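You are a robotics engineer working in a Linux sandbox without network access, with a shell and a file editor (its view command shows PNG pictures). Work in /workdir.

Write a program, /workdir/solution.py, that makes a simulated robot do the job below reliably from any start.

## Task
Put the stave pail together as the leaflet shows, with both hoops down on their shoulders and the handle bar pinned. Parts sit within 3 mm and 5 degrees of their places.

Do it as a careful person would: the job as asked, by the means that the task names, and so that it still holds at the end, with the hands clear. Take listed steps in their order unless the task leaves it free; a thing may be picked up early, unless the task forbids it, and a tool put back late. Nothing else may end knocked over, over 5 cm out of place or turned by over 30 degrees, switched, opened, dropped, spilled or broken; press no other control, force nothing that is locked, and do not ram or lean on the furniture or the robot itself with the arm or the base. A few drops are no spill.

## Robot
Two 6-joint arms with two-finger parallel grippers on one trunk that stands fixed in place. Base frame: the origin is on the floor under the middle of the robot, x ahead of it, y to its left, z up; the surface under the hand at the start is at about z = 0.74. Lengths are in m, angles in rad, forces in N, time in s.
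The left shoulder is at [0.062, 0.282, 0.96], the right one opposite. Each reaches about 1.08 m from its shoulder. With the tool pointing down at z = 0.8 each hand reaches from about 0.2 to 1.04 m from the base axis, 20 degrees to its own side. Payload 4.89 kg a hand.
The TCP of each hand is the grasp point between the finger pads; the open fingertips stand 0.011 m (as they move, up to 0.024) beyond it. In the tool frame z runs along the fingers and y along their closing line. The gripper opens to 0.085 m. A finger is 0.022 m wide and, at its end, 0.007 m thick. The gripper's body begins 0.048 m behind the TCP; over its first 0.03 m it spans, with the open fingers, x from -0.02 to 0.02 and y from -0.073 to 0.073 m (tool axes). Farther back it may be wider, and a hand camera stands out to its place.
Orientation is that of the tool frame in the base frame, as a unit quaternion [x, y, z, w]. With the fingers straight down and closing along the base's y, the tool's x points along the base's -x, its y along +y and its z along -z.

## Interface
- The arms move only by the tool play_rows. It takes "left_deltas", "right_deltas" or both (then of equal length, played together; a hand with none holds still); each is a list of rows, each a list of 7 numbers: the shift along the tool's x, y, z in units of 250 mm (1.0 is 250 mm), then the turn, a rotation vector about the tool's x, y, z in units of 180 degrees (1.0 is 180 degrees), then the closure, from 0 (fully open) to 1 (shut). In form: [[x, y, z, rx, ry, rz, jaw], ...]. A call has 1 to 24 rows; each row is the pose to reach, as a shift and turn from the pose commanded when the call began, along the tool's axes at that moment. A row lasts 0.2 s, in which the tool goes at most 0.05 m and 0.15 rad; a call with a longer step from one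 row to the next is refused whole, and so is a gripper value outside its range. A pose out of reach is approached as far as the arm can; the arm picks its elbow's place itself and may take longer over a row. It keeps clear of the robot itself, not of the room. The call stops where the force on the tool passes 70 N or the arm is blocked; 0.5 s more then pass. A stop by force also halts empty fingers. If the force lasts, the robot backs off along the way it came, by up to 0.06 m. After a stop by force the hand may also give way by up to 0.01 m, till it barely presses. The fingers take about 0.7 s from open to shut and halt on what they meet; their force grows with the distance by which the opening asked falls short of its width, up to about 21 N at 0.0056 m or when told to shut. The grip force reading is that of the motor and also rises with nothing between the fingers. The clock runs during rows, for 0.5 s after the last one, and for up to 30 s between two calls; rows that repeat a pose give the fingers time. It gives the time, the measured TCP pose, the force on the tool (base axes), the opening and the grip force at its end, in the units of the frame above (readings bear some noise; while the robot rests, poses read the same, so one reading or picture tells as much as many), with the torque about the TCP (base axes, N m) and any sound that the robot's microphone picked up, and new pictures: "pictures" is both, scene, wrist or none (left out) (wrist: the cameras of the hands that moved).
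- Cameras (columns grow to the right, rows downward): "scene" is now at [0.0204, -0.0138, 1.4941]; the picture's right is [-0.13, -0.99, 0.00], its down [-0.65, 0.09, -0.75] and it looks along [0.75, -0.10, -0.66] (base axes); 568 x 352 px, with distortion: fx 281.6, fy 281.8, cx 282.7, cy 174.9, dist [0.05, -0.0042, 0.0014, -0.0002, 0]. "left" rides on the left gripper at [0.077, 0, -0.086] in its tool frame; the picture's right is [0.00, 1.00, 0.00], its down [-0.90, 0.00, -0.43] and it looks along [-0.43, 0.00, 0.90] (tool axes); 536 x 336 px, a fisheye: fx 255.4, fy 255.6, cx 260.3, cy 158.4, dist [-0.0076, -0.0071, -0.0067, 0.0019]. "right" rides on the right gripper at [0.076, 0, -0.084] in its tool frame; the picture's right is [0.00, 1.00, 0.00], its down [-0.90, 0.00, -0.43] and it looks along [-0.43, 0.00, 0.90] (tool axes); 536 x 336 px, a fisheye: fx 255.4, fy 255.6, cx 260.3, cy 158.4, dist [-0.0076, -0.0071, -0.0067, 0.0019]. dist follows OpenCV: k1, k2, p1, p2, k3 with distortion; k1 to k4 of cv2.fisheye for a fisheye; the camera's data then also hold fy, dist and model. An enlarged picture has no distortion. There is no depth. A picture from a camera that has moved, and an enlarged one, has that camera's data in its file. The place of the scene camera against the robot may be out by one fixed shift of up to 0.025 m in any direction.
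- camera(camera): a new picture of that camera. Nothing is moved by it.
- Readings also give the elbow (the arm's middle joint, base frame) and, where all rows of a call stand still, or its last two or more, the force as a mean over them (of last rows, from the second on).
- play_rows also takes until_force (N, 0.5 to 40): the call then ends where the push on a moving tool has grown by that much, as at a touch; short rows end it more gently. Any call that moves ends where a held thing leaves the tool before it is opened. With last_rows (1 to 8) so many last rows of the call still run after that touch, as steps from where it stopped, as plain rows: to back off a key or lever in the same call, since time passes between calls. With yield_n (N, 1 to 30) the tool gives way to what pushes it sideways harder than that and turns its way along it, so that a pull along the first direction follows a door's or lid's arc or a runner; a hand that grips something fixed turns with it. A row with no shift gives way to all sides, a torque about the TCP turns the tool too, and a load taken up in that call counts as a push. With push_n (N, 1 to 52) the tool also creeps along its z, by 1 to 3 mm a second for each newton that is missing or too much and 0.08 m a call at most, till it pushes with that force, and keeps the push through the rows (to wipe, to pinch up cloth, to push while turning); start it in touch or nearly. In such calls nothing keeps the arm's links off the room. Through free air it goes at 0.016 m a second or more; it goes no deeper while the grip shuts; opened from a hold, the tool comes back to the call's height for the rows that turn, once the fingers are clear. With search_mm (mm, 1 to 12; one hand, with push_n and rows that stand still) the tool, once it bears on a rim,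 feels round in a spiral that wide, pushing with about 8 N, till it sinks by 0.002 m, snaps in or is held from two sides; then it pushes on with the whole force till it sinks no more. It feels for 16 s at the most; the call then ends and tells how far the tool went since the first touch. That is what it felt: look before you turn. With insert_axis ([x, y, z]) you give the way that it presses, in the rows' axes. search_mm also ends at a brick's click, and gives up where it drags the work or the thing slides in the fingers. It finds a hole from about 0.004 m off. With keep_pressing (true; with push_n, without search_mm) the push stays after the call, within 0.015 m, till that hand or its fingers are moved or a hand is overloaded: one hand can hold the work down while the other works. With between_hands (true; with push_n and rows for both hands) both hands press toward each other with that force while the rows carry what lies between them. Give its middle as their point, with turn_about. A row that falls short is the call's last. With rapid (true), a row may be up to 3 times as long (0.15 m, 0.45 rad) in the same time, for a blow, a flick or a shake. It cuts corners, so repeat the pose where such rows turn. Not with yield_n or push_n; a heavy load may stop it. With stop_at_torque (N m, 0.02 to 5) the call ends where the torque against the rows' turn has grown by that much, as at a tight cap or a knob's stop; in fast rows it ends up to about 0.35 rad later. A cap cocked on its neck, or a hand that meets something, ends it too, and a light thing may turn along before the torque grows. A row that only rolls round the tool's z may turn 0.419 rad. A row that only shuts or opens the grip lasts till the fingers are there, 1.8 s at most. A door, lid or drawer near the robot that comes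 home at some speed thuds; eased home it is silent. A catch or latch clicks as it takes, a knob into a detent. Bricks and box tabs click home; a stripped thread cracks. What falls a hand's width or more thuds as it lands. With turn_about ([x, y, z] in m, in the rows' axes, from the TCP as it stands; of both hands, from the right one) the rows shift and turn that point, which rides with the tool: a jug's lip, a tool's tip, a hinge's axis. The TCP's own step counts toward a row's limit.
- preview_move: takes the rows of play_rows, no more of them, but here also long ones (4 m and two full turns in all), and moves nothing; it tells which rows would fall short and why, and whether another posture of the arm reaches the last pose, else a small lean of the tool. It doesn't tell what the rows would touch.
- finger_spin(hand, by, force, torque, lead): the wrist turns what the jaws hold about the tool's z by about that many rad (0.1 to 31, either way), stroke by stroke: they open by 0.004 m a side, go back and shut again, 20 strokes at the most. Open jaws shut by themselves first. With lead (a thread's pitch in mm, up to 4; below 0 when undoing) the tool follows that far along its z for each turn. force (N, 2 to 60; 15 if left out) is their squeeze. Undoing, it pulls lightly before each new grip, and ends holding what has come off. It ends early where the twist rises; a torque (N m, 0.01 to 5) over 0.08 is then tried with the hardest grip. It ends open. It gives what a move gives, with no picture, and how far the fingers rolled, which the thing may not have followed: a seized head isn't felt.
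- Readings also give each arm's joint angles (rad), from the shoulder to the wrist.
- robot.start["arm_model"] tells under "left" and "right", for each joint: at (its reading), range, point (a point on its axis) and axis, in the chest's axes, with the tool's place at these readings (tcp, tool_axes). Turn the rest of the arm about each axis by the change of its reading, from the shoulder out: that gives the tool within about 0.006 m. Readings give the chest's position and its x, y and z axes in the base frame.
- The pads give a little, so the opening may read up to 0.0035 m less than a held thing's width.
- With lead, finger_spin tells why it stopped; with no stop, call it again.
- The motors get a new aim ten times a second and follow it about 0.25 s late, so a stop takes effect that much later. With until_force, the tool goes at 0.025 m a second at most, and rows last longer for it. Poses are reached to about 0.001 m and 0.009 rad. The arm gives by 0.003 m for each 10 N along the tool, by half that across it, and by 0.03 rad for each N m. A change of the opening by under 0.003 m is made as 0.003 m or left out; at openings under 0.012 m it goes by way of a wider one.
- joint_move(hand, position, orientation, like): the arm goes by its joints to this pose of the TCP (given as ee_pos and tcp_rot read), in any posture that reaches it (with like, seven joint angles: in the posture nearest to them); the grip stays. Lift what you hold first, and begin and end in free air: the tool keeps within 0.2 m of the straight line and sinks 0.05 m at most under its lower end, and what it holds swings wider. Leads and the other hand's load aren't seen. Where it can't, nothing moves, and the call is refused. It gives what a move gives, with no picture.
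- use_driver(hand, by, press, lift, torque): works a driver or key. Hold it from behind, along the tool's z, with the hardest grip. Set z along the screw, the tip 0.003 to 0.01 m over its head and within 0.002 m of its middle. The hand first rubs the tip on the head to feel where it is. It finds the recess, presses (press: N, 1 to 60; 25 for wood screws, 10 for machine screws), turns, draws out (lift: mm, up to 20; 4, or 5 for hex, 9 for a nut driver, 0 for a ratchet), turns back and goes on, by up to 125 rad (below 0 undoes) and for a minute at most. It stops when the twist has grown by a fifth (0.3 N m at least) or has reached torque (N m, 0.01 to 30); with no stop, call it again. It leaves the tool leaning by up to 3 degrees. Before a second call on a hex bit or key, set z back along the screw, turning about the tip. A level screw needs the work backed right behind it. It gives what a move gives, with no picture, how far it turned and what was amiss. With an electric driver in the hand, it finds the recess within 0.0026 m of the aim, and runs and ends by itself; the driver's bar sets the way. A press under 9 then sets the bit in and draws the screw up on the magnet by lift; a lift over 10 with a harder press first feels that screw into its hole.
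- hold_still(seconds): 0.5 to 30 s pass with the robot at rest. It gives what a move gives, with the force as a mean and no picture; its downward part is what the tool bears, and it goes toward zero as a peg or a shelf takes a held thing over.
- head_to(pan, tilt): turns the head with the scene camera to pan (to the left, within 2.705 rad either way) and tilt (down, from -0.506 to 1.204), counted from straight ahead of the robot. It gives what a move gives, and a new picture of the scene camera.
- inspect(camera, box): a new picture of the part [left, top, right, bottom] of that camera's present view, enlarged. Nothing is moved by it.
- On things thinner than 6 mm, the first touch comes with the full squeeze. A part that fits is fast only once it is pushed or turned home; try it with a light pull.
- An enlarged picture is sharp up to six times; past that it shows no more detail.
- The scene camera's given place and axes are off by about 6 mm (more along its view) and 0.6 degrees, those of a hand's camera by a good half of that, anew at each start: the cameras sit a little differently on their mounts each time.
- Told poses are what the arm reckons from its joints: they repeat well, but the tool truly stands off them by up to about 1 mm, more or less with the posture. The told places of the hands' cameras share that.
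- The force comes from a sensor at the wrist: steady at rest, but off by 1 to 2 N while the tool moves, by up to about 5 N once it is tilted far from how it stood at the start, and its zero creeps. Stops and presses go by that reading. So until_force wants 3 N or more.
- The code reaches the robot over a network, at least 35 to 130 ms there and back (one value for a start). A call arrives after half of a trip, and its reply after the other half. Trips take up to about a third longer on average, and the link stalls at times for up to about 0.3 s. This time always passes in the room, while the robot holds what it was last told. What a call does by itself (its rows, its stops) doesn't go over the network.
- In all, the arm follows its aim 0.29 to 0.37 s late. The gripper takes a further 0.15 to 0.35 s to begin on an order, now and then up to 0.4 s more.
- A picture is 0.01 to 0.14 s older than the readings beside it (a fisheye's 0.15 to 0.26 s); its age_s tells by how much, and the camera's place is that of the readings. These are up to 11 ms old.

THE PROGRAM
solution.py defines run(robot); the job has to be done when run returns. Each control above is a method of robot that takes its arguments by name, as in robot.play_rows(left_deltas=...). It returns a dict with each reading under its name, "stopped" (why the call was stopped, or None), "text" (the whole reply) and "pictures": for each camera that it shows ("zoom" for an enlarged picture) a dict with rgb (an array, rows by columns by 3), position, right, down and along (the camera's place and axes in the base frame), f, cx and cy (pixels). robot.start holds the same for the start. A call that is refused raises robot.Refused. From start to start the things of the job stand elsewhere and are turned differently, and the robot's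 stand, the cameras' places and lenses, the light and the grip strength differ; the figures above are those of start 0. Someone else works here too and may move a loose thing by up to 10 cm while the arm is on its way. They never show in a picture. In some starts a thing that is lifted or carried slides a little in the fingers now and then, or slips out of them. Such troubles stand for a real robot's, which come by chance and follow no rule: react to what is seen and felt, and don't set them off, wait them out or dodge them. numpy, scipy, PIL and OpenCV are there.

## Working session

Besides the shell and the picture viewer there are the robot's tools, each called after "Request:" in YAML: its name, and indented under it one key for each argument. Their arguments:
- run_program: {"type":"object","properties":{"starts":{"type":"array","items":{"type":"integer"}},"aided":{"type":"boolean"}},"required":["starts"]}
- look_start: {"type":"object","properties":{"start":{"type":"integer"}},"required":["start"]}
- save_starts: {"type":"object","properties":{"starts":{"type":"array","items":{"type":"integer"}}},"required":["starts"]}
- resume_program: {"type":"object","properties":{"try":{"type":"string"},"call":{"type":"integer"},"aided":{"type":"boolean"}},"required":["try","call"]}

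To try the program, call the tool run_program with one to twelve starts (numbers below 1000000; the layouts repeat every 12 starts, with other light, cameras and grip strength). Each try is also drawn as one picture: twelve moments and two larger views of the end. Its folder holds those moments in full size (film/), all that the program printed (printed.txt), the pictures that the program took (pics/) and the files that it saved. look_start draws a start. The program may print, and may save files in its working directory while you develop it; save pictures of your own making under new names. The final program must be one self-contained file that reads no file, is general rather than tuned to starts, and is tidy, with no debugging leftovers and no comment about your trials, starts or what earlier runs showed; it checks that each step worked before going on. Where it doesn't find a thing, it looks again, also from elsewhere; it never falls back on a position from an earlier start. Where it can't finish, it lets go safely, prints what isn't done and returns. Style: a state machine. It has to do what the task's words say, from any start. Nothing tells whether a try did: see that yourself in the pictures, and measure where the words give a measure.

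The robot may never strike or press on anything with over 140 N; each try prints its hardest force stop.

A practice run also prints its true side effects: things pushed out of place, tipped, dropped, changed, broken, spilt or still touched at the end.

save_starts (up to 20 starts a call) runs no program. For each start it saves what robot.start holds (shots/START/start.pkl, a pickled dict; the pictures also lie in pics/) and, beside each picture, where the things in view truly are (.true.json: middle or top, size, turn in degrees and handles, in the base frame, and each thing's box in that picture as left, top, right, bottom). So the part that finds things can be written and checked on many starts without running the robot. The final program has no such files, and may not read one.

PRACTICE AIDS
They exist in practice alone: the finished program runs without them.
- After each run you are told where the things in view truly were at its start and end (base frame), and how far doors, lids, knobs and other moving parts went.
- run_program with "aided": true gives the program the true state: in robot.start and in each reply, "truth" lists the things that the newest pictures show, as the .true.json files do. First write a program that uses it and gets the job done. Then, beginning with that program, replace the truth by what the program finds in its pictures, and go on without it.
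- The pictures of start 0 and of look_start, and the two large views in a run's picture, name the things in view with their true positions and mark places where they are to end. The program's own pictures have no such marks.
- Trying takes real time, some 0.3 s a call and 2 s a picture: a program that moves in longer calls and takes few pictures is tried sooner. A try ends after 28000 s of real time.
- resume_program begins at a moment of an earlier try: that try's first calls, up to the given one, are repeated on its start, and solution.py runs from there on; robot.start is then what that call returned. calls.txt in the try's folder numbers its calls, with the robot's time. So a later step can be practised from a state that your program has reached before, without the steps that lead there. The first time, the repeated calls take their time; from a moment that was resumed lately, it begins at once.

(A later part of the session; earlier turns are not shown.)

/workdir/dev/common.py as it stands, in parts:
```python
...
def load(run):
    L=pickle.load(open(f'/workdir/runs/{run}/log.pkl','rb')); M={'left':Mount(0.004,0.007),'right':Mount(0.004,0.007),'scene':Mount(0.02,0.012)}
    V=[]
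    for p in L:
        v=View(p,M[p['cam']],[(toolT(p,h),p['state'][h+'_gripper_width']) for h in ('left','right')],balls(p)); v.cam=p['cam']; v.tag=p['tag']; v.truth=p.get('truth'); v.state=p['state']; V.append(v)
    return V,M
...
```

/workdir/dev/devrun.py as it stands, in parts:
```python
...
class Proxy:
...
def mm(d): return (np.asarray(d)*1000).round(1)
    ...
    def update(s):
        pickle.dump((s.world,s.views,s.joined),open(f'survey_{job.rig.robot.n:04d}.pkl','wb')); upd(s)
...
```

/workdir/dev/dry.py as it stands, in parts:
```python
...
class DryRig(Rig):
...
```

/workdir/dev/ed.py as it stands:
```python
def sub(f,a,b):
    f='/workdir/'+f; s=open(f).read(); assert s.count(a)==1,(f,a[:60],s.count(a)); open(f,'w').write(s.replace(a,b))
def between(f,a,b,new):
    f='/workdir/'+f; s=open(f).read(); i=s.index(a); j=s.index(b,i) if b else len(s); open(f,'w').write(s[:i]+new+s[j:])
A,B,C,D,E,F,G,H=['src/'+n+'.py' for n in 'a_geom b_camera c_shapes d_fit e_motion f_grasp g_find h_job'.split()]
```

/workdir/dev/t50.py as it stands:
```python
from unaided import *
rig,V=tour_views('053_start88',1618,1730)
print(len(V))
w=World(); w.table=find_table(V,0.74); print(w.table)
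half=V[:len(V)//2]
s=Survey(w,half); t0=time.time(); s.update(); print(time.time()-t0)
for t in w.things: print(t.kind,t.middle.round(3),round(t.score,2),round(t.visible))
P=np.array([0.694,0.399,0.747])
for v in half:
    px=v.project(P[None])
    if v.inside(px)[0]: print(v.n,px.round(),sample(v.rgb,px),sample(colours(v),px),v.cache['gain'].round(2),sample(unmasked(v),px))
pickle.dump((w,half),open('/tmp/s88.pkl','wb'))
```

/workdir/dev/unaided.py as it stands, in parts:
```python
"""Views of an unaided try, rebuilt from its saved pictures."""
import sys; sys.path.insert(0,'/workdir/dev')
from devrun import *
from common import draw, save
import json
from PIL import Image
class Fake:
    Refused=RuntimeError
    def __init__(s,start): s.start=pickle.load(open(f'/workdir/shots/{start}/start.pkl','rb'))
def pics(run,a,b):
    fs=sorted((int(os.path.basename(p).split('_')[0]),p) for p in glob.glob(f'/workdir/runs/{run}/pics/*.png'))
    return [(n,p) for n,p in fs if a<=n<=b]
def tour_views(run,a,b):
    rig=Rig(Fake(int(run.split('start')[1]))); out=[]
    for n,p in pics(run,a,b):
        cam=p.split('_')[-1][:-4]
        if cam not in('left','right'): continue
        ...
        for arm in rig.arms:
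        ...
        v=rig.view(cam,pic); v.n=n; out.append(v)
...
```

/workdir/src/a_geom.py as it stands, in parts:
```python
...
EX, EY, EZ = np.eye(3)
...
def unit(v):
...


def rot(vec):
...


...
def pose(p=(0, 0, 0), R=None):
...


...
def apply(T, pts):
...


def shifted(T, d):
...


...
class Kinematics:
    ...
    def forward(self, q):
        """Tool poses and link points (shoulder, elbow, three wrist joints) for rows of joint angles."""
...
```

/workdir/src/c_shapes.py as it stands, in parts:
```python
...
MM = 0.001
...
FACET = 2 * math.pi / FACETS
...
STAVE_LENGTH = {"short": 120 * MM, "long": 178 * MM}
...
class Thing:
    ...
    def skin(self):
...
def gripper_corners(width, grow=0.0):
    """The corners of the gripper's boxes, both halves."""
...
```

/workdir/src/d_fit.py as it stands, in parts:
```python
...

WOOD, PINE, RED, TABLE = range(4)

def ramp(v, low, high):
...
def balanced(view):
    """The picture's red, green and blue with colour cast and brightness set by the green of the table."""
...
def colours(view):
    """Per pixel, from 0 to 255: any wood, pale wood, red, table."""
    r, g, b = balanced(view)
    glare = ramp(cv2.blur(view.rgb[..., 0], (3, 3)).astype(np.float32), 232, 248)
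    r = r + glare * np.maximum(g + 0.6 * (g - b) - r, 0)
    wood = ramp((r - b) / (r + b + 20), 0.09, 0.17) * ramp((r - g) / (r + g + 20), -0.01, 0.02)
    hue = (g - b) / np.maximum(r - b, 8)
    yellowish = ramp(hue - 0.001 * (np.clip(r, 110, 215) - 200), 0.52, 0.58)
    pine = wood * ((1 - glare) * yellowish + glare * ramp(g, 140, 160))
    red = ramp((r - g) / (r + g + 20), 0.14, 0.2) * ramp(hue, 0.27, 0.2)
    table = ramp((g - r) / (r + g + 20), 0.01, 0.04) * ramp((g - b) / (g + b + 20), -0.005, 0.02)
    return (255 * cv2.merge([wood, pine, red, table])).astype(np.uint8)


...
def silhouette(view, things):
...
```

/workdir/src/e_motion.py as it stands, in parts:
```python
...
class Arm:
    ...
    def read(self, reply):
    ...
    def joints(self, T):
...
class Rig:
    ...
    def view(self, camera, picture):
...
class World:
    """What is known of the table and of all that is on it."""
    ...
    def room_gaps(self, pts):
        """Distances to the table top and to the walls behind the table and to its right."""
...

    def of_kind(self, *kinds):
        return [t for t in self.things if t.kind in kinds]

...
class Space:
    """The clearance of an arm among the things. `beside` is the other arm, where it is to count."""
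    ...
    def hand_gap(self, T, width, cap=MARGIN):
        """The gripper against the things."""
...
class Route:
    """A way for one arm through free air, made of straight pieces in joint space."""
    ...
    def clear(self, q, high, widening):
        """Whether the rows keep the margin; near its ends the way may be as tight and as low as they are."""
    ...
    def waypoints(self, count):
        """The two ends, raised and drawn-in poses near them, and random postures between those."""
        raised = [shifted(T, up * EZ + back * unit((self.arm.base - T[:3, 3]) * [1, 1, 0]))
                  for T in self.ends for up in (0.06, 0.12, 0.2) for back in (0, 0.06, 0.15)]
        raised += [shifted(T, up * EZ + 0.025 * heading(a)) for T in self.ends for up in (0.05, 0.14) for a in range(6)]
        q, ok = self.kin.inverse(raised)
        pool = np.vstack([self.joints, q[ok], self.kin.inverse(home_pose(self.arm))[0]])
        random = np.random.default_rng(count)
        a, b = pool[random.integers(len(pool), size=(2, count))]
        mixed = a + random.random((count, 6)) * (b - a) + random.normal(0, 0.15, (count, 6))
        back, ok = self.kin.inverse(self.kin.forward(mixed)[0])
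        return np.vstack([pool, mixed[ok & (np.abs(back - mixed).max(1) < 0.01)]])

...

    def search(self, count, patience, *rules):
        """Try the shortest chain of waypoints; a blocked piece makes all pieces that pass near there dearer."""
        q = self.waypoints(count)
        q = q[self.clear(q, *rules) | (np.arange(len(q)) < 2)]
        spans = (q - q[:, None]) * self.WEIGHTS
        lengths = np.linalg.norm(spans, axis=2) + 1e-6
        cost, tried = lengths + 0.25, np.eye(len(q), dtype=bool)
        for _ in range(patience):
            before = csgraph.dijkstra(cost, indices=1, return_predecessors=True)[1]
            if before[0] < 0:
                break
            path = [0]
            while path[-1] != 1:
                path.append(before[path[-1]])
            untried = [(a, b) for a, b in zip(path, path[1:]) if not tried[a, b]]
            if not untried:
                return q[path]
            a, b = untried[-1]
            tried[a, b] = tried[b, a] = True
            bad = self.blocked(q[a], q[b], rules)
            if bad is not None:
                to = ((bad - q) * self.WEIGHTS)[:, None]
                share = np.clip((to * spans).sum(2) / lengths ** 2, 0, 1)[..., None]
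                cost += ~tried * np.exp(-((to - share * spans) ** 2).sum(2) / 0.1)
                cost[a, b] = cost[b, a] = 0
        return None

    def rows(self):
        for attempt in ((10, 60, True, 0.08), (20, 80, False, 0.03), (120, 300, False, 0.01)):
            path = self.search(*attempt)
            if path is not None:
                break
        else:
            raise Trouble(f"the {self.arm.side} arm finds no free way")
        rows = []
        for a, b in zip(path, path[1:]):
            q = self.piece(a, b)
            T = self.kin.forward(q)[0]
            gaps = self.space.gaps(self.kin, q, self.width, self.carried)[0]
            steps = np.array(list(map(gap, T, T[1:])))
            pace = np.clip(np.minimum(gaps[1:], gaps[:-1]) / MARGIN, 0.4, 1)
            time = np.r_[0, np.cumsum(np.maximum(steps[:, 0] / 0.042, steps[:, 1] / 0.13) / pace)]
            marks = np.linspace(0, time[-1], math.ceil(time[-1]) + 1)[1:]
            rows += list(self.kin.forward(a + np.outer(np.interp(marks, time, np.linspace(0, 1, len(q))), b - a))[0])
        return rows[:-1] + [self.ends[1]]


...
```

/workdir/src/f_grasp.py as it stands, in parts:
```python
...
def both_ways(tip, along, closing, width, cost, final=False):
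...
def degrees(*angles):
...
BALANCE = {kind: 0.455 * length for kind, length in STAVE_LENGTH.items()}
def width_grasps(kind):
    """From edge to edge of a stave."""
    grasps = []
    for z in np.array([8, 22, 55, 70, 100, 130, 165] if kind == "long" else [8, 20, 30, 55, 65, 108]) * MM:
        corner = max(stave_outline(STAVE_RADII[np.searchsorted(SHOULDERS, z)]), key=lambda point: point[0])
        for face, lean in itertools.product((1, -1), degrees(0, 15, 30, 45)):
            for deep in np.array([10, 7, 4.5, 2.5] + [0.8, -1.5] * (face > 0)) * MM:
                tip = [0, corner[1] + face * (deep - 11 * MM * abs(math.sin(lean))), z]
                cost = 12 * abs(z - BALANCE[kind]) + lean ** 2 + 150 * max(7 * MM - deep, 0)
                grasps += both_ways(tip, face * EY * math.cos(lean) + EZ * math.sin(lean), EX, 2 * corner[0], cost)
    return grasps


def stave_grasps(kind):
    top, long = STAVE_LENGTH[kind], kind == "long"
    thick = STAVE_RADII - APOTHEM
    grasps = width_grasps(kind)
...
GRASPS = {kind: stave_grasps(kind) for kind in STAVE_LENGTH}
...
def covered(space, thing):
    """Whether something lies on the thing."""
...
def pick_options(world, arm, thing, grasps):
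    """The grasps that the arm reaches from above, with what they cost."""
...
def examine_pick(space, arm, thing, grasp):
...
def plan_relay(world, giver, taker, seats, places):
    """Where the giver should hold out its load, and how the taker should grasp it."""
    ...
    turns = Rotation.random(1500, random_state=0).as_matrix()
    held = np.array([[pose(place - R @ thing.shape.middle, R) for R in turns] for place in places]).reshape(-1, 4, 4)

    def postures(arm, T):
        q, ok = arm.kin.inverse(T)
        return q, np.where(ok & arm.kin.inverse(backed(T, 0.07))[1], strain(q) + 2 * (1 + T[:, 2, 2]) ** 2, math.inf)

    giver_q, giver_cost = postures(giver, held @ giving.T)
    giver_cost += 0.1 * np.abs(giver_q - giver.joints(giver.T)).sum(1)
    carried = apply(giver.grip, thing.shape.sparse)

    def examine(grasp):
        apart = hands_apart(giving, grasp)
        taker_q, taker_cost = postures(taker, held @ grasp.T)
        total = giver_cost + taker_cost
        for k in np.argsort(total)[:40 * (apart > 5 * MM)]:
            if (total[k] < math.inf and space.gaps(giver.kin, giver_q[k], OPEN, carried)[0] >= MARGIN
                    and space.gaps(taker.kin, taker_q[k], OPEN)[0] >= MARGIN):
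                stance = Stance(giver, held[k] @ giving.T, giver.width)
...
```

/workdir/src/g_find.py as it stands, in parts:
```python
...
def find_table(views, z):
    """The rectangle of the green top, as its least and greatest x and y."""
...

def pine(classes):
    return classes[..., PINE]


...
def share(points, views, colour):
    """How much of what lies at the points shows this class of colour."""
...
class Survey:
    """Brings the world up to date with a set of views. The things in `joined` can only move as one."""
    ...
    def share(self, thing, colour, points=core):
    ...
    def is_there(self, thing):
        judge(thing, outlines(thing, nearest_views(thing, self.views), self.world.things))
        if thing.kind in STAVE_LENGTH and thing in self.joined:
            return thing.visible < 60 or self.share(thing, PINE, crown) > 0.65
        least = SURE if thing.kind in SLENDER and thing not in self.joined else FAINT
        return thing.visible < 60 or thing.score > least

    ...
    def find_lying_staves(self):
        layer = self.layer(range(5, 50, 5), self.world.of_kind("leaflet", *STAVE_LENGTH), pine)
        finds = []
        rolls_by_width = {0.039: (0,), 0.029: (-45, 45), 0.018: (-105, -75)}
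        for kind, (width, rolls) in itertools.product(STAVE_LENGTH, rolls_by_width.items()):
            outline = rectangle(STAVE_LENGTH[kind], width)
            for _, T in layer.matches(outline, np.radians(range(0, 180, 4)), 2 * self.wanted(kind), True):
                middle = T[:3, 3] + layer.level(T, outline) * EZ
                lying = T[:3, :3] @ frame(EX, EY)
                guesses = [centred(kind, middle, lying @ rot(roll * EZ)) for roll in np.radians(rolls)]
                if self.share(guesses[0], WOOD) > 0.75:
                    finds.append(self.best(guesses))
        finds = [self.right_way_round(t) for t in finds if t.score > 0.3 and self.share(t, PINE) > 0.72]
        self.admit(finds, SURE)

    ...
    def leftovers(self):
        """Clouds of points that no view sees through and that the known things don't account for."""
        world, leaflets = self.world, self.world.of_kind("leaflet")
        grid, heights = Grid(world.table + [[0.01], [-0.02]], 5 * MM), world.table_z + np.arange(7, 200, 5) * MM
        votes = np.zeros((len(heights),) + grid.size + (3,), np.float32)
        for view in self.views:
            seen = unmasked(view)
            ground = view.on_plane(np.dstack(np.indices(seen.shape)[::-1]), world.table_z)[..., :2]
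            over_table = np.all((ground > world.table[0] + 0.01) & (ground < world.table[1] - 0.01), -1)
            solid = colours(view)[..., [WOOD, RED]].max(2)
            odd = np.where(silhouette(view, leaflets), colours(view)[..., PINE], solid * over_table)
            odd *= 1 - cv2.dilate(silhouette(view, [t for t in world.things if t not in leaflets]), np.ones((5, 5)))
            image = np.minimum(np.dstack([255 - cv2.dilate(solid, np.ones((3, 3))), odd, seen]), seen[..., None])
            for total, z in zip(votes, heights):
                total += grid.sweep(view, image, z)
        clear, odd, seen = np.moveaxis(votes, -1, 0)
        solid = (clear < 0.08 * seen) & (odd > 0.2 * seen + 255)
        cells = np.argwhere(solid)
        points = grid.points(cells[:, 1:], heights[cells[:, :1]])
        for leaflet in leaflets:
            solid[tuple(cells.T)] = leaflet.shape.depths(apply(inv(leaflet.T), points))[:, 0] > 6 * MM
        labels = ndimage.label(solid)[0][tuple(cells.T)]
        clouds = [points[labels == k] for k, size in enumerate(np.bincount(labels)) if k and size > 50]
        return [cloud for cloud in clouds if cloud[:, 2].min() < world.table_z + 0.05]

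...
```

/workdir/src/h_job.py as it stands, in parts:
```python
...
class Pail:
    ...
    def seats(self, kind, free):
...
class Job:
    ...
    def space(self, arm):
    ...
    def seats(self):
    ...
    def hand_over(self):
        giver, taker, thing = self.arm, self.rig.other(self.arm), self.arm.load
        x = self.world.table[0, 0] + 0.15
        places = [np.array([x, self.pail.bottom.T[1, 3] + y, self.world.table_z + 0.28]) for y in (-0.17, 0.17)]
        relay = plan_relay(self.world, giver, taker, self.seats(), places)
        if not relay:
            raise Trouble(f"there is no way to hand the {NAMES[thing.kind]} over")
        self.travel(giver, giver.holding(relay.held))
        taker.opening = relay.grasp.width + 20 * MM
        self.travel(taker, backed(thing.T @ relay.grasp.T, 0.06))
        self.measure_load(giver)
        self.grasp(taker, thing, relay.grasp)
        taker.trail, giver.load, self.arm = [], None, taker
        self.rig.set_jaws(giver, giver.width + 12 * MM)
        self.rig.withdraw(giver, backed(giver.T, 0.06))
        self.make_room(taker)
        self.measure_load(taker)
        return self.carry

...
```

View /workdir/v/a.png

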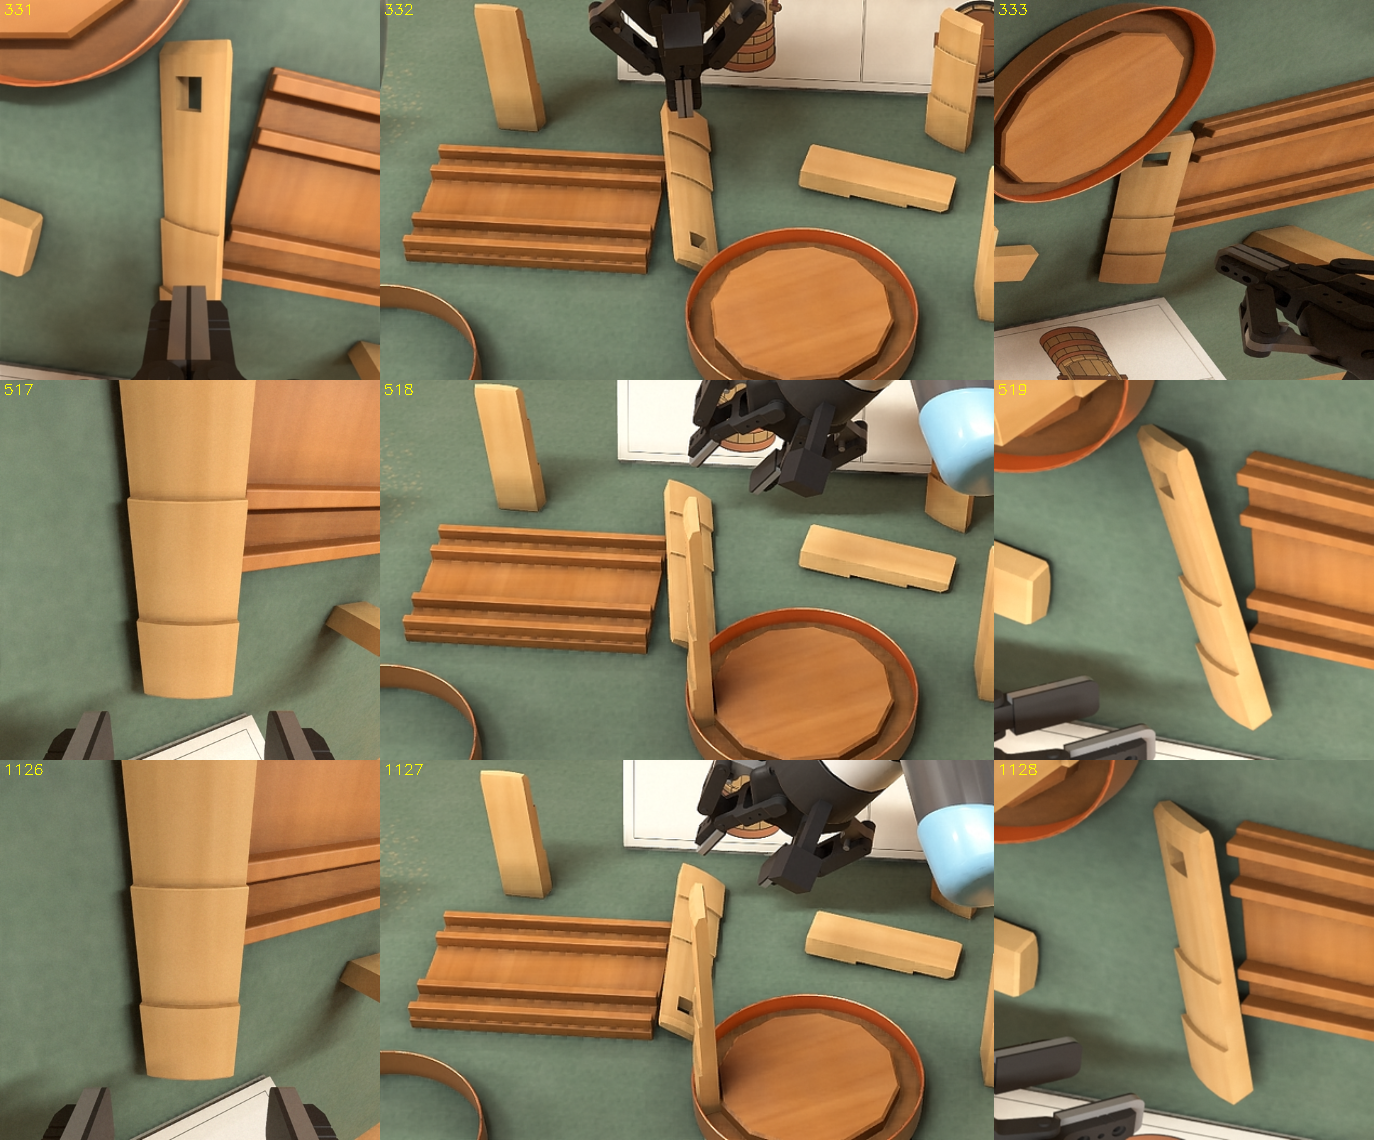

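```bash
cd /workdir && cp -r src src_bak7 && cd dev && python - <<'EOF'
from ed import *
sub(D,'''    """Per pixel, from 0 to 255: any wood, pale wood, red, table."""
    r, g, b = balanced(view)
    glare = ramp(cv2.blur(view.rgb[..., 0], (3, 3)).astype(np.float32), 232, 248)
''','''    """Per pixel, from 0 to 255: any wood, pale wood or what is washed out by glare, red, table."""
    r, g, b = balanced(view)
    raw = cv2.blur(view.rgb, (3, 3)).astype(np.float32)
    glare = ramp(raw[..., 0], 232, 248)
''')
sub(D,'''    pine = wood * ((1 - glare) * yellowish + glare * ramp(g, 140, 160))
''','''    pine = wood * ((1 - glare) * yellowish + glare * ramp(g, 140, 160))
    washed_out = glare * ramp(raw[..., 1], 215, 235)
''')
sub(D,'cv2.merge([wood, pine, red, table])','cv2.merge([wood, np.maximum(pine, washed_out), red, table])')
sub(D,'WOOD, PINE, RED, TABLE = range(4)','WOOD, PALE, RED, TABLE = range(4)')
sub(G,'''def pine(classes):
    return classes[..., PINE]
''','''def pale(classes):
    return classes[..., PALE]


def pine(classes):
    return np.minimum(classes[..., WOOD], classes[..., PALE])
''')
sub(G,'self.share(thing, PINE, crown)','self.share(thing, PALE, crown)')
sub(G,'self.world.of_kind("leaflet", *STAVE_LENGTH), pine)','self.world.of_kind("leaflet", *STAVE_LENGTH), pale)')
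sub(G,'if self.share(guesses[0], WOOD) > 0.75:','if any(self.share(guesses[0], colour) > 0.75 for colour in (WOOD, PALE)):')
sub(G,'self.share(t, PINE) > 0.72','self.share(t, PALE) > 0.72')
sub(G,'''            solid = colours(view)[..., [WOOD, RED]].max(2)
            odd = np.where(silhouette(view, leaflets), colours(view)[..., PINE], solid * over_table)
''','''            classes, on_leaflet = colours(view), silhouette(view, leaflets)
            solid = np.maximum(classes[..., [WOOD, RED]].max(2), pale(classes) * (1 - on_leaflet))
            odd = np.where(on_leaflet, pine(classes), solid * over_table)
''')
# exposure
sub(E,'''    def of_kind(self, *kinds):
''','''    def exposure(self, pts):
        """By how much a part that is dropped from there may bounce past the table's edge."""
        inside = np.minimum(pts[..., :2] - self.table[0], self.table[1, 1] - pts[..., 1:2]).min(-1)
        return np.maximum(0.1 + 0.7 * (pts[..., 2] - self.table_z) - inside, 0)

    def of_kind(self, *kinds):
''')
sub(E,'''        """The two ends, raised and drawn-in poses near them, and random postures between those."""
        raised = [shifted(T, up * EZ + back * unit((self.arm.base - T[:3, 3]) * [1, 1, 0]))
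                  for T in self.ends for up in (0.06, 0.12, 0.2) for back in (0, 0.06, 0.15)]
''','''        """The two ends, raised poses near them, and random postures between those."""
        backs = (0, 0.06, 0.15, -0.06, -0.11) if self.arm.load else (0, 0.06, 0.15)
        raised = [shifted(T, up * EZ + back * unit((self.arm.base - T[:3, 3]) * [1, 1, 0]))
                  for T in self.ends for up in (0.06, 0.13, 0.2) for back in backs]
''')
sub(E,'''    def search(self, count, patience, *rules):
''','''    def risks(self, q):
        """For rows of joint angles: how much dearer a way gets there by holding its load high and near the edge."""
        if self.carried is None:
            return np.zeros(len(q))
        return self.space.world.exposure((self.kin.forward(q)[0] @ pose(self.carried.mean(0)))[:, :3, 3]) / 0.05

    def search(self, count, patience, *rules):
''')
sub(E,'''        cost, tried = lengths + 0.25, np.eye(len(q), dtype=bool)
''','''        risks = self.risks(q)
        cost, tried = lengths * (1 + (risks + risks[:, None]) / 2) + 0.25, np.eye(len(q), dtype=bool)
''')
sub(F,'''    giver_cost += 0.1 * np.abs(giver_q - giver.joints(giver.T)).sum(1)
''','''    giver_cost += 0.1 * np.abs(giver_q - giver.joints(giver.T)).sum(1)
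    giver_cost += 10 * np.repeat(world.exposure(places), len(turns))
''')
sub(H,'''        x = self.world.table[0, 0] + 0.15
        places = [np.array([x, self.pail.bottom.T[1, 3] + y, self.world.table_z + 0.28]) for y in (-0.17, 0.17)]
        relay = plan_relay(self.world, giver, taker, self.seats(), places)
''','''        front = [self.world.table[0, 0], self.pail.bottom.T[1, 3], self.world.table_z]
        places = front + np.array([[x, y, z] for x, z in ((0.15, 0.28), (0.26, 0.25)) for y in (-0.17, 0.17)])
        relay = plan_relay(self.world, giver, taker, self.seats(), places)
''')
sub(F,'''    """From edge to edge of a stave."""
''','''    """From edge to edge of a stave; also aslant, for one that has rolled up against something."""
''')
sub(F,'''                grasps += both_ways(tip, face * EY * math.cos(lean) + EZ * math.sin(lean), EX, 2 * corner[0], cost)
''','''                grasps += both_ways(tip, face * EY * math.cos(lean) + EZ * math.sin(lean), EX, 2 * corner[0], cost)
        for roll, deep in itertools.product(degrees(12, 22), np.array([7, 5]) * MM):
            closing, outward, _ = rot(roll * EZ).T
            tip = [0, corner[1], z] - (deep + corner[0] * abs(math.sin(roll))) * outward
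            cost = 12 * abs(z - BALANCE[kind]) + 0.3 + 4 * roll ** 2 + 150 * (7 * MM - deep)
            grasps += both_ways(tip, -outward, closing, 2 * corner[0] * math.cos(roll), cost)
''')
EOF
grep -n "PINE" ../src/*.py; sed -i 's/,PINE)/,PALE)/g' reg.py; python t50.py | head -18; cat dry.py | head -60; sed -n '/def stave_outline/,/^def /p' ../src/c_shapes.py; grep -n "STAVE_RADII =\|APOTHEM\b.*=\|SHOULDERS" ../src/c_shapes.py
```

```text
47
[[ 0.51  -0.675]
 [ 1.205  0.62 ]]
39.50552535057068
leaflet [ 1.074 -0.015  0.87 ] 0.8 1709
rack [0.823 0.204 0.75 ] 0.74 3892
rack [ 0.822 -0.266  0.75 ] 0.75 3960
long [0.764 0.055 0.842] 0.44 1683
long [ 0.743 -0.087  0.842] 0.46 1983
short [0.726 0.052 0.8  ] 0.47 1102
short [ 0.687 -0.043  0.814] 0.54 1265
short [ 0.826 -0.027  0.813] 0.46 1545
wide [0.614 0.263 0.752] 0.77 1550
narrow [ 0.577 -0.311  0.747] 0.66 1698
bottom [ 0.754 -0.016  0.754] 0.53 2752
short [0.696 0.4   0.747] 0.86 1085
bar [ 0.573 -0.003  0.747] 0.86 2091
block [ 0.585 -0.146  0.751] 0.88 692
"""dry.py layouts: planning only, on the found worlds, with a teleporting robot"""
import sys,traceback; sys.path.insert(0,'/workdir/dev')
from common import *
import h_job; from h_job import *
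mm_=lambda v:(v[:2]*1000).round().astype(int).tolist()
def no_adjust(unknowns,*a,**k):
    for u in unknowns:
        for t in u.things: t.score=1
h_job.adjust=no_adjust
class DryRig(Rig):
    time=0
    def play(s,arm,poses,**k):
        assert arm.reaches(poses[-1]) or print('      unreachable',poses[-1][:3,3]) is None
        s.time+=0.2*len(poses)+0.7
        arm.T=poses[-1]; arm.balls=arm_balls(arm.kin.forward(arm.joints(arm.T))[1])[0]
        if arm.opening>0: arm.width=arm.opening
        if arm.load: arm.load.T=arm.T@arm.grip
    def zoom(s,*a,**k): return []
    def feel(s,arm,*g,force=4,step=0.005):
        s.play(arm,straight([arm.T,*g],step)); return force==3
class Dry(Job):
    def grasp(s,arm,thing,grasp): s.rig.slide(arm,thing.T@grasp.T); arm.opening=0; arm.width=grasp.width; arm.load,arm.grip=thing,inv(grasp.T)
    def survey(s):
        t=s.plan.thing
        if s.plan.action=='drag': t.T=shifted(laid_flat(s.world,t),s.plan.shift); s.world.things.append(t)
        elif t.kind in HOOPS:
            for x in s.loose('long','short'):
                if abs(x.T[2,2])<0.4 and np.linalg.norm(x.middle-t.middle)<0.2: x.T=shifted(laid_flat(s.world,x),unit(s.plan.shift)*0.002)
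        return s.clear_site
    def inspect(s): s.setbacks=0; return s.choose
    def report(s): pass
    def measure_pail(s,views): pass
    def measure_load(s,*a,**k): pass
    def measure_loose(s,*a): pass
    def measure_bar(s): pass
    def is_down(s): return True
    def seat_bar(s):
        h=s.rig.other(s.arm); s.rig.slide(s.arm,s.goal(2)); s.let_go(); s.release(h); return s.inspect
def make(i):
    class R: start=pickle.load(open(f'/workdir/shots/{i}/start.pkl','rb'))
    j=Dry(R); j.rig.__class__=DryRig; tb,K,MT,C=pickle.load(open(f'/workdir/dev/found{i}.pkl','rb'))
    w=j.world; w.table=tb; w.clutter=C; w.things=[Thing(k,T) for k,T in K]
    j.pail=Pail(w.of_kind('bottom')[0]); return j
if __name__=='__main__':
  for i in map(int,sys.argv[1].split(',')):
    j=make(i); st=j.clear_site; out=['']; t0=time.time()
    try:
        while st:
            n=st.__name__; t=time.time(); st=st()
            if n in('choose','clear_site') and st.__name__=='pick': p=j.plan; out.append(f"{p.arm.side[0].upper()}{p.thing.kind[0]}{p.cost:.1f}")
            elif n=='carry' and j.slot=='pin':
                a=j.arm; S=j.seats()[0]; out[-1]+=f"[hid={S.hidden_by(a,a.joints(a.T),a.width)} z={a.T[:3,2].round(2)}]"
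            elif n not in('clear_site','pick','carry','inspect','choose','finish','set_stave','lay_hoop','thread_bar','set_pin','seat_bar'): out[-1]+='/'+n[:4]+(str(mm_(j.plan.shift))+j.plan.thing.kind if n[:3]=='dra' else '')
            if time.time()-t>8: out[-1]+=f'({n} {time.time()-t:.0f}s)'
    except Trouble as e: out.append(f'!! {n}: {e}'); pickle.dump((j.world.things and [(t.kind,t.T) for t in j.world.things],{k:j.world.things.index(v) for k,v in j.pail.parts.items()}),open(f'/tmp/stuck{i}.pkl','wb'))
    print(i,' '.join(out),f'cpu {time.time()-t0:.0f} motion {j.rig.time:.0f}',flush=True)
def stave_outline(radius, inset=0.0, seam=0.2 * MM):
    half = FACET / 2
    side = seam + inset
    a = np.linspace(-1, 1, 5) * (half - side / radius)
    arc = np.column_stack([np.sin(a), np.cos(a)]) * (radius - inset) - [0, APOTHEM]
    x = (APOTHEM + inset / 2) * math.tan(half) - side
    return np.vstack([arc, [[x, inset / 2], [-x, inset / 2]]])


def stave_shape(kind):
8:APOTHEM = 64.0 * MM                                  # pail's axis to a seated stave's inner face
9:STAVE_RADII = np.array([80.0, 77.3, 74.5]) * MM      # outer face: foot, middle and top section
10:SHOULDERS = np.array([42.0, 88.0]) * MM
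17:HOOP_Z = {"wide": FLOOR + SHOULDERS[0], "narrow": FLOOR + SHOULDERS[1]}
148:    shape = Shape([layers((stave_outline(STAVE_RADII[0], 1.6 * MM), 0), (foot, 2 * MM), (foot, SHOULDERS[0])),
149:                   layers((waist, SHOULDERS[0]), (waist, SHOULDERS[1])),
150:                   layers((neck, SHOULDERS[1]), (neck, top - 4.5 * MM), (stave_outline(STAVE_RADII[2], 2 * MM), top))])
152:    step = (np.abs(e[:, 2, None] - SHOULDERS).min(1) < 0.1 * MM) & (e[:, 1] > 8 * MM)
```

```bash
cd /workdir/dev && python - <<'EOF'
from ed import *
sub(F,'''        for roll, deep in itertools.product(degrees(12, 22), np.array([7, 5]) * MM):
''','''        for roll, deep in itertools.product((FACET / 2, -FACET / 2), np.array([8, 6, 4.5]) * MM):
''')
sub(F,'''0.3 + 4 * roll ** 2 + 150 * (7 * MM - deep)''','''0.5 + 150 * max(7 * MM - deep, 0)''')
sub(F,'''    """From edge to edge of a stave; also aslant, for one that has rolled up against something."""
''','''    """From edge to edge of a stave; also with one pad flat on a bevel, for a stave that lies rolled."""
''')
EOF
cat > dry2.py <<'EOF'
"""dry2.py srcdir layouts: dry run with exposure figures"""
import os,sys
for _k in('OMP_NUM_THREADS','OPENBLAS_NUM_THREADS'): os.environ[_k]='1'
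sys.path.insert(0,'/workdir/'+sys.argv[1]); import h_job
import runpy,numpy as np,collections
import dry
from h_job import *
sys.argv=sys.argv[1:]
play=dry.DryRig.play; S=collections.defaultdict(float); J=[None]
mk=dry.make
def expo(w,p):
    inside=min(p[0]-w.table[0,0],p[1]-w.table[0,1],w.table[1,1]-p[1]); return max(0.1+0.7*(p[2]-w.table_z)-inside,0)
def p2(s,arm,poses,**k):
    if arm.load and arm.load not in J[0].pail.members:
        e=[expo(J[0].world,apply(T@arm.grip,arm.load.shape.middle)) for T in poses]; S['rows']+=len(e); S['sum']+=sum(e); S['>.08']+=sum(x>0.08 for x in e); S['>.14']+=sum(x>0.14 for x in e)
    return play(s,arm,poses,**k)
dry.DryRig.play=p2
srch=Route.search
def s2(s,count,*a):
    if count>10: S[f'fb{count}{"L" if s.arm.load else ""}']+=1
    return srch(s,count,*a)
Route.search=s2
src=open('/workdir/dev/dry.py').read().split("if __name__=='__main__':\n")[1]
def make(i): S.clear(); J[0]=mk(i); return J[0]
g=dict(vars(dry)); g['make']=make; g['S']=S
exec('if 1:\n'+src+"    print('    ',{k:round(float(v),1) for k,v in S.items()},flush=True)\n",g)
EOF
(python dry2.py src_bak7 0,1,2,3,4,5,6,7,8,9,10,11 > /tmp/old.txt 2>&1 &) ; timeout 570 python dry2.py src 0,1,2,3,4,5,6,7,8,9,10,11 > /tmp/new.txt 2>&1; cat /tmp/old.txt; echo; cat /tmp/new.txt
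```

```text
0  Lp0.1/park Ll1.7 Rl6.9/hand Rs0.4 Ls0.4 Ls1.1 Rs1.1 Ls1.5 Ls0.4 Ls0.5 Ls1.1 Rs5.4/hand Rs6.8/hand Lw0.8 Rn0.8 Lb1.0 Lp1.4[hid=False z=[ 0.15  0.55 -0.82]] cpu 34 motion 409
Traceback (most recent call last):
  File "/workdir/dev/dry2.py", line 26, in <module>
    exec('if 1:\n'+src+"    print('    ',{k:round(float(v),1) for k,v in S.items()},flush=True)\n",g)
    ~~~~^^^^^^^^^^^^^^^^^^^^^^^^^^^^^^^^^^^^^^^^^^^^^^^^^^^^^^^^^^^^^^^^^^^^^^^^^^^^^^^^^^^^^^^^^^^^^
  File "<string>", line 14, in <module>
AttributeError: 'Seat' object has no attribute 'items'

0  Lp0.1/park Ll1.7 Rl6.9/hand Rs0.4 Ls0.4 Ls1.1 Rs1.1 Ls1.5 Ls0.4 Ls0.5 Ls1.1 Rs5.4/hand Rs6.8/hand Lw0.8 Rn0.8 Lb1.0 Lp1.4[hid=False z=[ 0.15  0.55 -0.82]] cpu 35 motion 410
Traceback (most recent call last):
  File "/workdir/dev/dry2.py", line 26, in <module>
    exec('if 1:\n'+src+"    print('    ',{k:round(float(v),1) for k,v in S.items()},flush=True)\n",g)
    ~~~~^^^^^^^^^^^^^^^^^^^^^^^^^^^^^^^^^^^^^^^^^^^^^^^^^^^^^^^^^^^^^^^^^^^^^^^^^^^^^^^^^^^^^^^^^^^^^
  File "<string>", line 14, in <module>
AttributeError: 'Seat' object has no attribute 'items'
```

```bash
cd /workdir/dev && sed -i "s/g\['S'\]=S/g['SS']=S/; s/in S.items()},flush/in SS.items()},flush/" dry2.py && (python dry2.py src_bak7 0,1,2,3,4,5,6,7,8,9,10,11 > /tmp/old.txt 2>&1 &) ; timeout 575 python dry2.py src 0,1,2,3,4,5,6,7,8,9,10,11 > /tmp/new.txt 2>&1; cat /tmp/old.txt | sed 's/\[hid.*\]//'; echo; cat /tmp/new.txt | sed 's/\[hid.*\]//'
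```

```text
0  Lp0.1/park Ll1.7 Rl6.9/hand Rs0.4 Ls0.4 Ls1.1 Rs1.1 Ls1.5 Ls0.4 Ls0.5 Ls1.1 Rs5.4/hand Rs6.8/hand Lw0.8 Rn0.8 Lb1.0 Lp1.4 cpu 32 motion 409
     {'rows': 721.0, 'sum': 21.5, '>.08': 128.0, '>.14': 46.0}
1  Ls0.0/park/draw[-58, -16]bottom/surv Rl1.7 Rl6.1/hand Ls0.5 Rs0.6 Ls1.1 Ls1.3 Rs2.0 Ls0.4 Rs0.8 Rs1.4 Ls1.7 Rs1.1(choose 9s)/park Rs6.2/hand Lw0.8 Rn0.8 Lb1.1 Rp0.9 cpu 44 motion 430
     {'rows': 775.0, 'sum': 57.4, '>.08': 272.0, '>.14': 177.0}
2  Ll1.7 Ll8.7/hand Ls0.4 Ls0.4 Rs1.0 Rs1.1 Ls1.5 Ls0.4 Rs0.4 Ls1.1 Ls1.1 Rs2.4 Lw0.8 Rn0.8 Lb1.1 Rp1.3 cpu 28 motion 372
     {'rows': 678.0, 'sum': 26.1, '>.08': 129.0, '>.14': 57.0}
3  Ll0.5/park Ls0.0/park Lp0.7/park Ll5.9/hand Rl8.0/hand Ls0.4 Rs0.5 Ls1.1 Ls1.1 Ls1.5 Rs0.4 Ls0.4 Ls1.4 Ls1.9 Ls6.5/hand Lw0.8 Rn0.8 Lb3.4 Lp1.0 cpu 40 motion 456
     {'rows': 863.0, 'sum': 38.2, '>.08': 188.0, '>.14': 70.0}
4 (clear_site 9s)/draw[-67, -19]narrow/surv/drag[-34, 21]long/surv Rl5.9/hand Ll6.4/hand Ls0.5 Rs0.5 Rs1.1 Rs1.1 Ls1.5 Rs0.3 Ls0.4 Rs1.1 Ls1.3 Rs2.1 Rw0.8 Rn0.8 Lb1.1 Rp1.4 cpu 49 motion 400
     {'rows': 678.0, 'sum': 28.7, '>.08': 147.0, '>.14': 61.0, 'fb20L': 1.0}
5  Ll6.6/hand Ll6.7/hand Rs0.4 Ls0.4 Ls1.1 Ls1.1 Ls1.5 Rs0.3 Ls0.4 Rs1.0 Rs1.1 Rs1.5 Lw0.8 Rn0.8 Rb5.0/hand Rp1.3 cpu 29 motion 358
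     {'rows': 606.0, 'sum': 11.0, '>.08': 53.0, '>.14': 12.0}
6  Ls0.0/park(clear_site 12s)/drag[40, -6]short/surv Ls0.7/park/drag[40, -5]short/surv Rs0.0/park/drag[28, -28]long/surv/drag[39, 8]short/surv Rp0.5/park Ll6.0/hand Rl6.0/hand Ls0.4 Rs0.4 Rs1.1 Ls1.1 Rs1.5 Rs0.4 Ls0.4 Rs5.1/hand Ls5.1/hand Ls6.1/hand Lw0.8 Ln0.8 Lb1.1 Rp0.9 cpu 68 motion 539
     {'rows': 822.0, 'sum': 31.1, '>.08': 154.0, '>.14': 55.0}
7  Lp0.1/park/draw[-30, 0]bottom/surv Rl6.6/hand/drag[22, 34]long/surv Ll6.5/hand Rs0.5 Ls0.5 Rs1.2 Ls1.3 Rs2.1 Ls0.4 Ls0.4 Ls1.1 Rs2.1 Rs7.1/hand Rw0.8 Rn0.8 Rb5.0/hand Lp1.0 cpu 35 motion 470
     {'rows': 802.0, 'sum': 27.8, '>.08': 146.0, '>.14': 74.0}
8  Rl1.7 Ll6.4/hand Rs0.4 Ls0.4 Ls1.1 Ls1.1 Ls1.5 Rs0.4 Ls0.4 Rs1.1 Rs1.2 Rs5.6/hand Lw0.8 Rn0.8 Lb2.0 Rp0.9 cpu 24 motion 358
     {'rows': 639.0, 'sum': 22.9, '>.08': 117.0, '>.14': 70.0}
9  Rl6.0/hand Ll6.1/hand Ls0.4 Rs0.5 Ls1.1 Ls1.2 Ls1.7 Rs0.4 Ls0.4 Rs1.1 Ls1.5 Rs7.6/hand Lw0.8 Rn0.8 Lb1.1 Rp3.4 cpu 28 motion 414
     {'rows': 709.0, 'sum': 28.2, '>.08': 137.0, '>.14': 63.0}
10  Ll1.9 Rl6.2/hand Rs0.4 Ls0.4 Ls1.1 Rs1.1 Ls1.5 Ls0.4 Rs0.4 Ls1.1 Ls1.1 Ls2.1 Lw0.8 Rn0.8 Lb1.1 Lp2.3 cpu 24 motion 357
     {'rows': 620.0, 'sum': 17.1, '>.08': 102.0, '>.14': 33.0}
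11  Rl6.3/hand Ll7.2/hand Ls0.4 Ls0.4 Ls1.1 Ls1.1 Rs1.5 Rs0.4 Ls0.4 Rs1.1 Rs1.1 Ls1.5 Lw0.8 Rn0.8 Rb5.0/hand Lp1.2 cpu 32 motion 389
     {'rows': 701.0, 'sum': 31.2, '>.08': 167.0, '>.14': 94.0}

0  Lp0.1/park Ll1.7 Rl6.9/hand Rs0.4 Ls0.4 Ls1.1 Rs1.1 Ls1.5 Ls0.4 Ls0.5 Ls1.1 Rs5.4/hand Rs6.8/hand Lw0.8 Rn0.8 Lb1.0 Lp1.4 cpu 33 motion 410
     {'rows': 726.0, 'sum': 7.8, '>.08': 40.0, '>.14': 2.0}
1  Ls0.0/park/draw[-58, -16]bottom/surv Rl1.7 Rl6.1/hand Ls0.5 Rs0.6 Ls1.1 Ls1.3 Rs2.0 Ls0.4 Rs0.8 Rs1.4 Ls1.7 Rs1.1(choose 9s)/park Rs6.2/hand Lw0.8 Rn0.8 Lb1.1 Rp0.9 cpu 47 motion 425
     {'rows': 741.0, 'sum': 23.2, '>.08': 96.0, '>.14': 34.0, 'fb20L': 2.0}
2  Ll1.7 Ll8.7/hand Ls0.4 Ls0.4 Rs1.0 Rs1.1 Ls1.5 Ls0.4 Rs0.4 Ls1.1 Ls1.1 Rs2.4 Lw0.8 Rn0.8 Lb1.1 Rp1.3 cpu 32 motion 371
     {'rows': 671.0, 'sum': 11.3, '>.08': 45.0, '>.14': 8.0, 'fb20L': 1.0}
3  Ll0.5/park Ls0.0/park Lp0.7/park Ll5.9/hand Rl8.0/hand Ls0.4 Rs0.5 Ls1.1 Ls1.1 Ls1.5 Rs0.4 Ls0.4 Ls1.4 Ls1.9 Ls6.5/hand Lw0.8 Rn0.8 Lb3.4 Lp1.0 cpu 47 motion 452
     {'rows': 826.0, 'sum': 9.3, '>.08': 35.0, '>.14': 7.0, 'fb20L': 2.0}
4 (clear_site 9s)/draw[-67, -19]narrow/surv/drag[-34, 21]long/surv Rl5.9/hand Ll6.4/hand Ls0.5 Rs0.5 Rs1.1 Rs1.1 Ls1.5 Rs0.3 Ls0.4 Rs1.1 Ls1.3 Rs2.1 Rw0.8 Rn0.8 Lb1.1 Rp1.4 cpu 50 motion 402
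     {'rows': 695.0, 'sum': 11.2, '>.08': 50.0, '>.14': 13.0, 'fb20L': 1.0}
5  Ll6.6/hand Ll6.7/hand Rs0.4 Ls0.4 Ls1.1 Ls1.1 Ls1.5 Rs0.3 Ls0.4 Rs1.0 Rs1.1 Rs1.5 Lw0.8 Rn0.8 Rb5.0/hand Rp1.3 cpu 33 motion 358
     {'rows': 610.0, 'sum': 4.6, '>.08': 12.0, '>.14': 0.0}
6  Rs2.6/park/drag[39, -10]long/surv Rs0.0/park Ls0.0(clear_site 20s)/park/drag[31, -25]short/surv Rs0.7/park/drag[39, 8]short/surv Rp0.5/park Rl6.0/hand Ll6.0/hand Ls0.4 Rs0.4 Rs1.1 Ls1.1 Rs1.5 Rs0.4 Ls0.4 Ls5.1/hand Rs5.1/hand Rs6.1/hand Lw0.8 Ln0.8 Lb1.1 Rp0.9 cpu 77 motion 566
     {'rows': 921.0, 'sum': 21.0, '>.08': 75.0, '>.14': 15.0, 'fb20L': 1.0}
7  Lp0.1/park/draw[-30, 0]bottom/surv Rl6.6/hand/drag[22, 34]long/surv Ll6.6/hand Rs0.5 Ls0.5 Rs1.2 Ls1.3 Rs2.1 Ls0.4 Ls0.4 Ls1.1 Rs2.1 Rs7.1/hand Rw0.8 Rn0.8 Rb5.0/hand Lp1.0 cpu 33 motion 466
     {'rows': 778.0, 'sum': 6.4, '>.08': 18.0, '>.14': 1.0}
8  Rl1.7 Ll6.4/hand Rs0.4 Ls0.4 Ls1.1 Ls1.1 Ls1.5 Rs0.4 Ls0.4 Rs1.1 Rs1.2 Rs5.6/hand Lw0.8 Rn0.8 Lb2.0 Rp0.9 cpu 27 motion 355
     {'rows': 624.0, 'sum': 12.4, '>.08': 62.0, '>.14': 10.0, 'fb20L': 1.0}
9  Rl6.0/hand Ll6.1/hand Ls0.4 Rs0.5 Ls1.1 Ls1.2 Ls1.7 Rs0.4 Ls0.4 Rs1.1 Ls1.5 Rs7.6/hand Lw0.8 Rn0.8 Lb1.1 Rp3.4 cpu 29 motion 405
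     {'rows': 670.0, 'sum': 6.0, '>.08': 27.0, '>.14': 0.0, 'fb20L': 1.0}
10  Ll1.9 Rl6.2/hand Rs0.4 Ls0.4 Ls1.1 Rs1.1 Ls1.5 Ls0.4 Rs0.4 Ls1.1 Ls1.1 Ls2.1 Lw0.8 Rn0.8 Lb1.1 Lp2.3 cpu 25 motion 356
     {'rows': 613.0, 'sum': 7.6, '>.08': 42.0, '>.14': 5.0, 'fb20L': 1.0}
11  Rl6.3/hand Ll7.2/hand Ls0.4 Ls0.4 Ls1.1 Ls1.1 Rs1.5 Rs0.4 Ls0.4 Rs1.1 Rs1.1 Ls1.5 Lw0.8 Rn0.8 Rb5.0/hand Lp1.2 cpu 32 motion 391
     {'rows': 702.0, 'sum': 11.6, '>.08': 64.0, '>.14': 2.0}
```

```bash
cd /workdir/dev && python - <<'EOF'
from ed import *
sub(E,'((10, 60, True, 0.08),','((10, 140, True, 0.08),')
EOF
cat > t51.py <<'EOF'
from unaided import *
if not os.path.exists('/tmp/w90.pkl'):
    rig,V=tour_views('053_start90',336,400)
    w=World(); w.table=find_table(V,0.74); Survey(w,V).update(); pickle.dump((rig,w),open('/tmp/w90.pkl','wb'))
rig,w=pickle.load(open('/tmp/w90.pkl','rb'))
st=min(w.of_kind('long'),key=lambda t:np.linalg.norm(t.middle-[0.797,0.141,0.757])); print(st.T,st.score,len(w.clutter))
print('lowest',st.skin[:,2].min())
sp=Space(w,[st]); print(covered(sp,st))
for arm in rig.arms:
    o=pick_options(w,arm,st,GRASPS['long']); res=[]
    for c,g in o:
        p=examine_pick(sp,arm,st,g); res.append((c+p.cost if p else 99,c,g,p))
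    res.sort(key=lambda r:r[0]); print(arm.side,len(o),sum(abs(g.T[0,2])>0.2 and abs(g.T[2,2])<1e-6 for c,g in o))
    for t,c,g,p in res[:6]: print('  ',round(t,2),round(c,2),g.T[:3,2].round(2),g.T[:3,1].round(2),mm(g.T[:3,3]),p and mm(p.opening))
    for t,c,g,p in res:
        if abs(g.T[0,2])>0.2 and abs(g.T[2,2])<1e-6 and g.T[2,3]<0.03:
            T=st.T@g.T; print('     rolled',round(t,1),mm(g.T[:3,3]),T[:3,2].round(2),[mm(w.room_gaps(apply(T,gripper_corners(g.width+p))).min()) for p in(0,.008,.013)],[mm(sp.hand_gap(T,g.width+p)) for p in(0,.008,.013)])
EOF
python t51.py
```

```text
[[ 0.1501  0.1072 -0.9828  0.8839]
 [-0.8027 -0.5672 -0.1844  0.1622]
 [-0.5772  0.8166  0.0009  0.7494]
 [ 0.      0.      0.      1.    ]] 0.800793641279505 1980
lowest 0.7396269038963993
False
left 29 7
   1.69 1.69 [ 0.26 -0.97 -0.  ] [-0.97 -0.26 -0.  ] [-3.3 25.8 22. ] 59.6
   1.78 1.78 [ 0.26 -0.97 -0.  ] [0.97 0.26 0.  ] [-3.3 25.8 22. ] 59.6
   99 2.2 [-0.   -0.97 -0.26] [1. 0. 0.] [ 0.  35.4 13.8] None
   99 2.11 [-0.   -0.97 -0.26] [-1. -0. -0.] [ 0.  35.4 13.8] None
   99 2.72 [-0.   -0.87 -0.5 ] [1. 0. 0.] [ 0.  35.8 19.3] None
   99 2.54 [-0.   -0.87 -0.5 ] [-1. -0. -0.] [ 0.  35.8 19.3] None
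     rolled 1.7 [-3.3 25.8 22. ] [-0.06  0.34 -0.94] [np.float64(1.8), np.float64(1.5), np.float64(1.5)] [np.float64(21.0), np.float64(20.6), np.float64(20.7)]
     rolled 1.8 [-3.3 25.8 22. ] [-0.06  0.34 -0.94] [np.float64(1.8), np.float64(1.5), np.float64(1.5)] [np.float64(17.9), np.float64(17.9), np.float64(17.9)]
     rolled 99 [-2.9 24.3 22. ] [-0.06  0.34 -0.94] [np.float64(0.4), np.float64(0.1), np.float64(0.1)] [np.float64(17.3), np.float64(17.3), np.float64(17.3)]
     rolled 99 [-2.9 24.3 22. ] [-0.06  0.34 -0.94] [np.float64(0.4), np.float64(0.1), np.float64(0.1)] [np.float64(20.5), np.float64(20.3), np.float64(20.3)]
     rolled 99 [-28.4   8.   20. ] [ 0.15 -0.8  -0.58] [np.float64(3.6), np.float64(0.5), np.float64(-1.3)] [np.float64(-13.8), np.float64(-13.8), np.float64(-13.8)]
right 12 0
   99 2.08 [-0.   -0.97 -0.26] [1. 0. 0.] [ 0.  35.4 13.8] None
   99 1.99 [-0.   -0.97 -0.26] [-1. -0. -0.] [ 0.  35.4 13.8] None
   99 2.37 [-0.   -0.87 -0.5 ] [1. 0. 0.] [ 0.  35.8 19.3] None
   99 2.28 [-0.   -0.87 -0.5 ] [-1. -0. -0.] [ 0.  35.8 19.3] None
   99 3.03 [-0.   -0.71 -0.71] [1. 0. 0.] [ 0.  34.5 23.9] None
   99 2.96 [-0.   -0.71 -0.71] [-1. -0. -0.] [ 0.  34.5 23.9] None
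```

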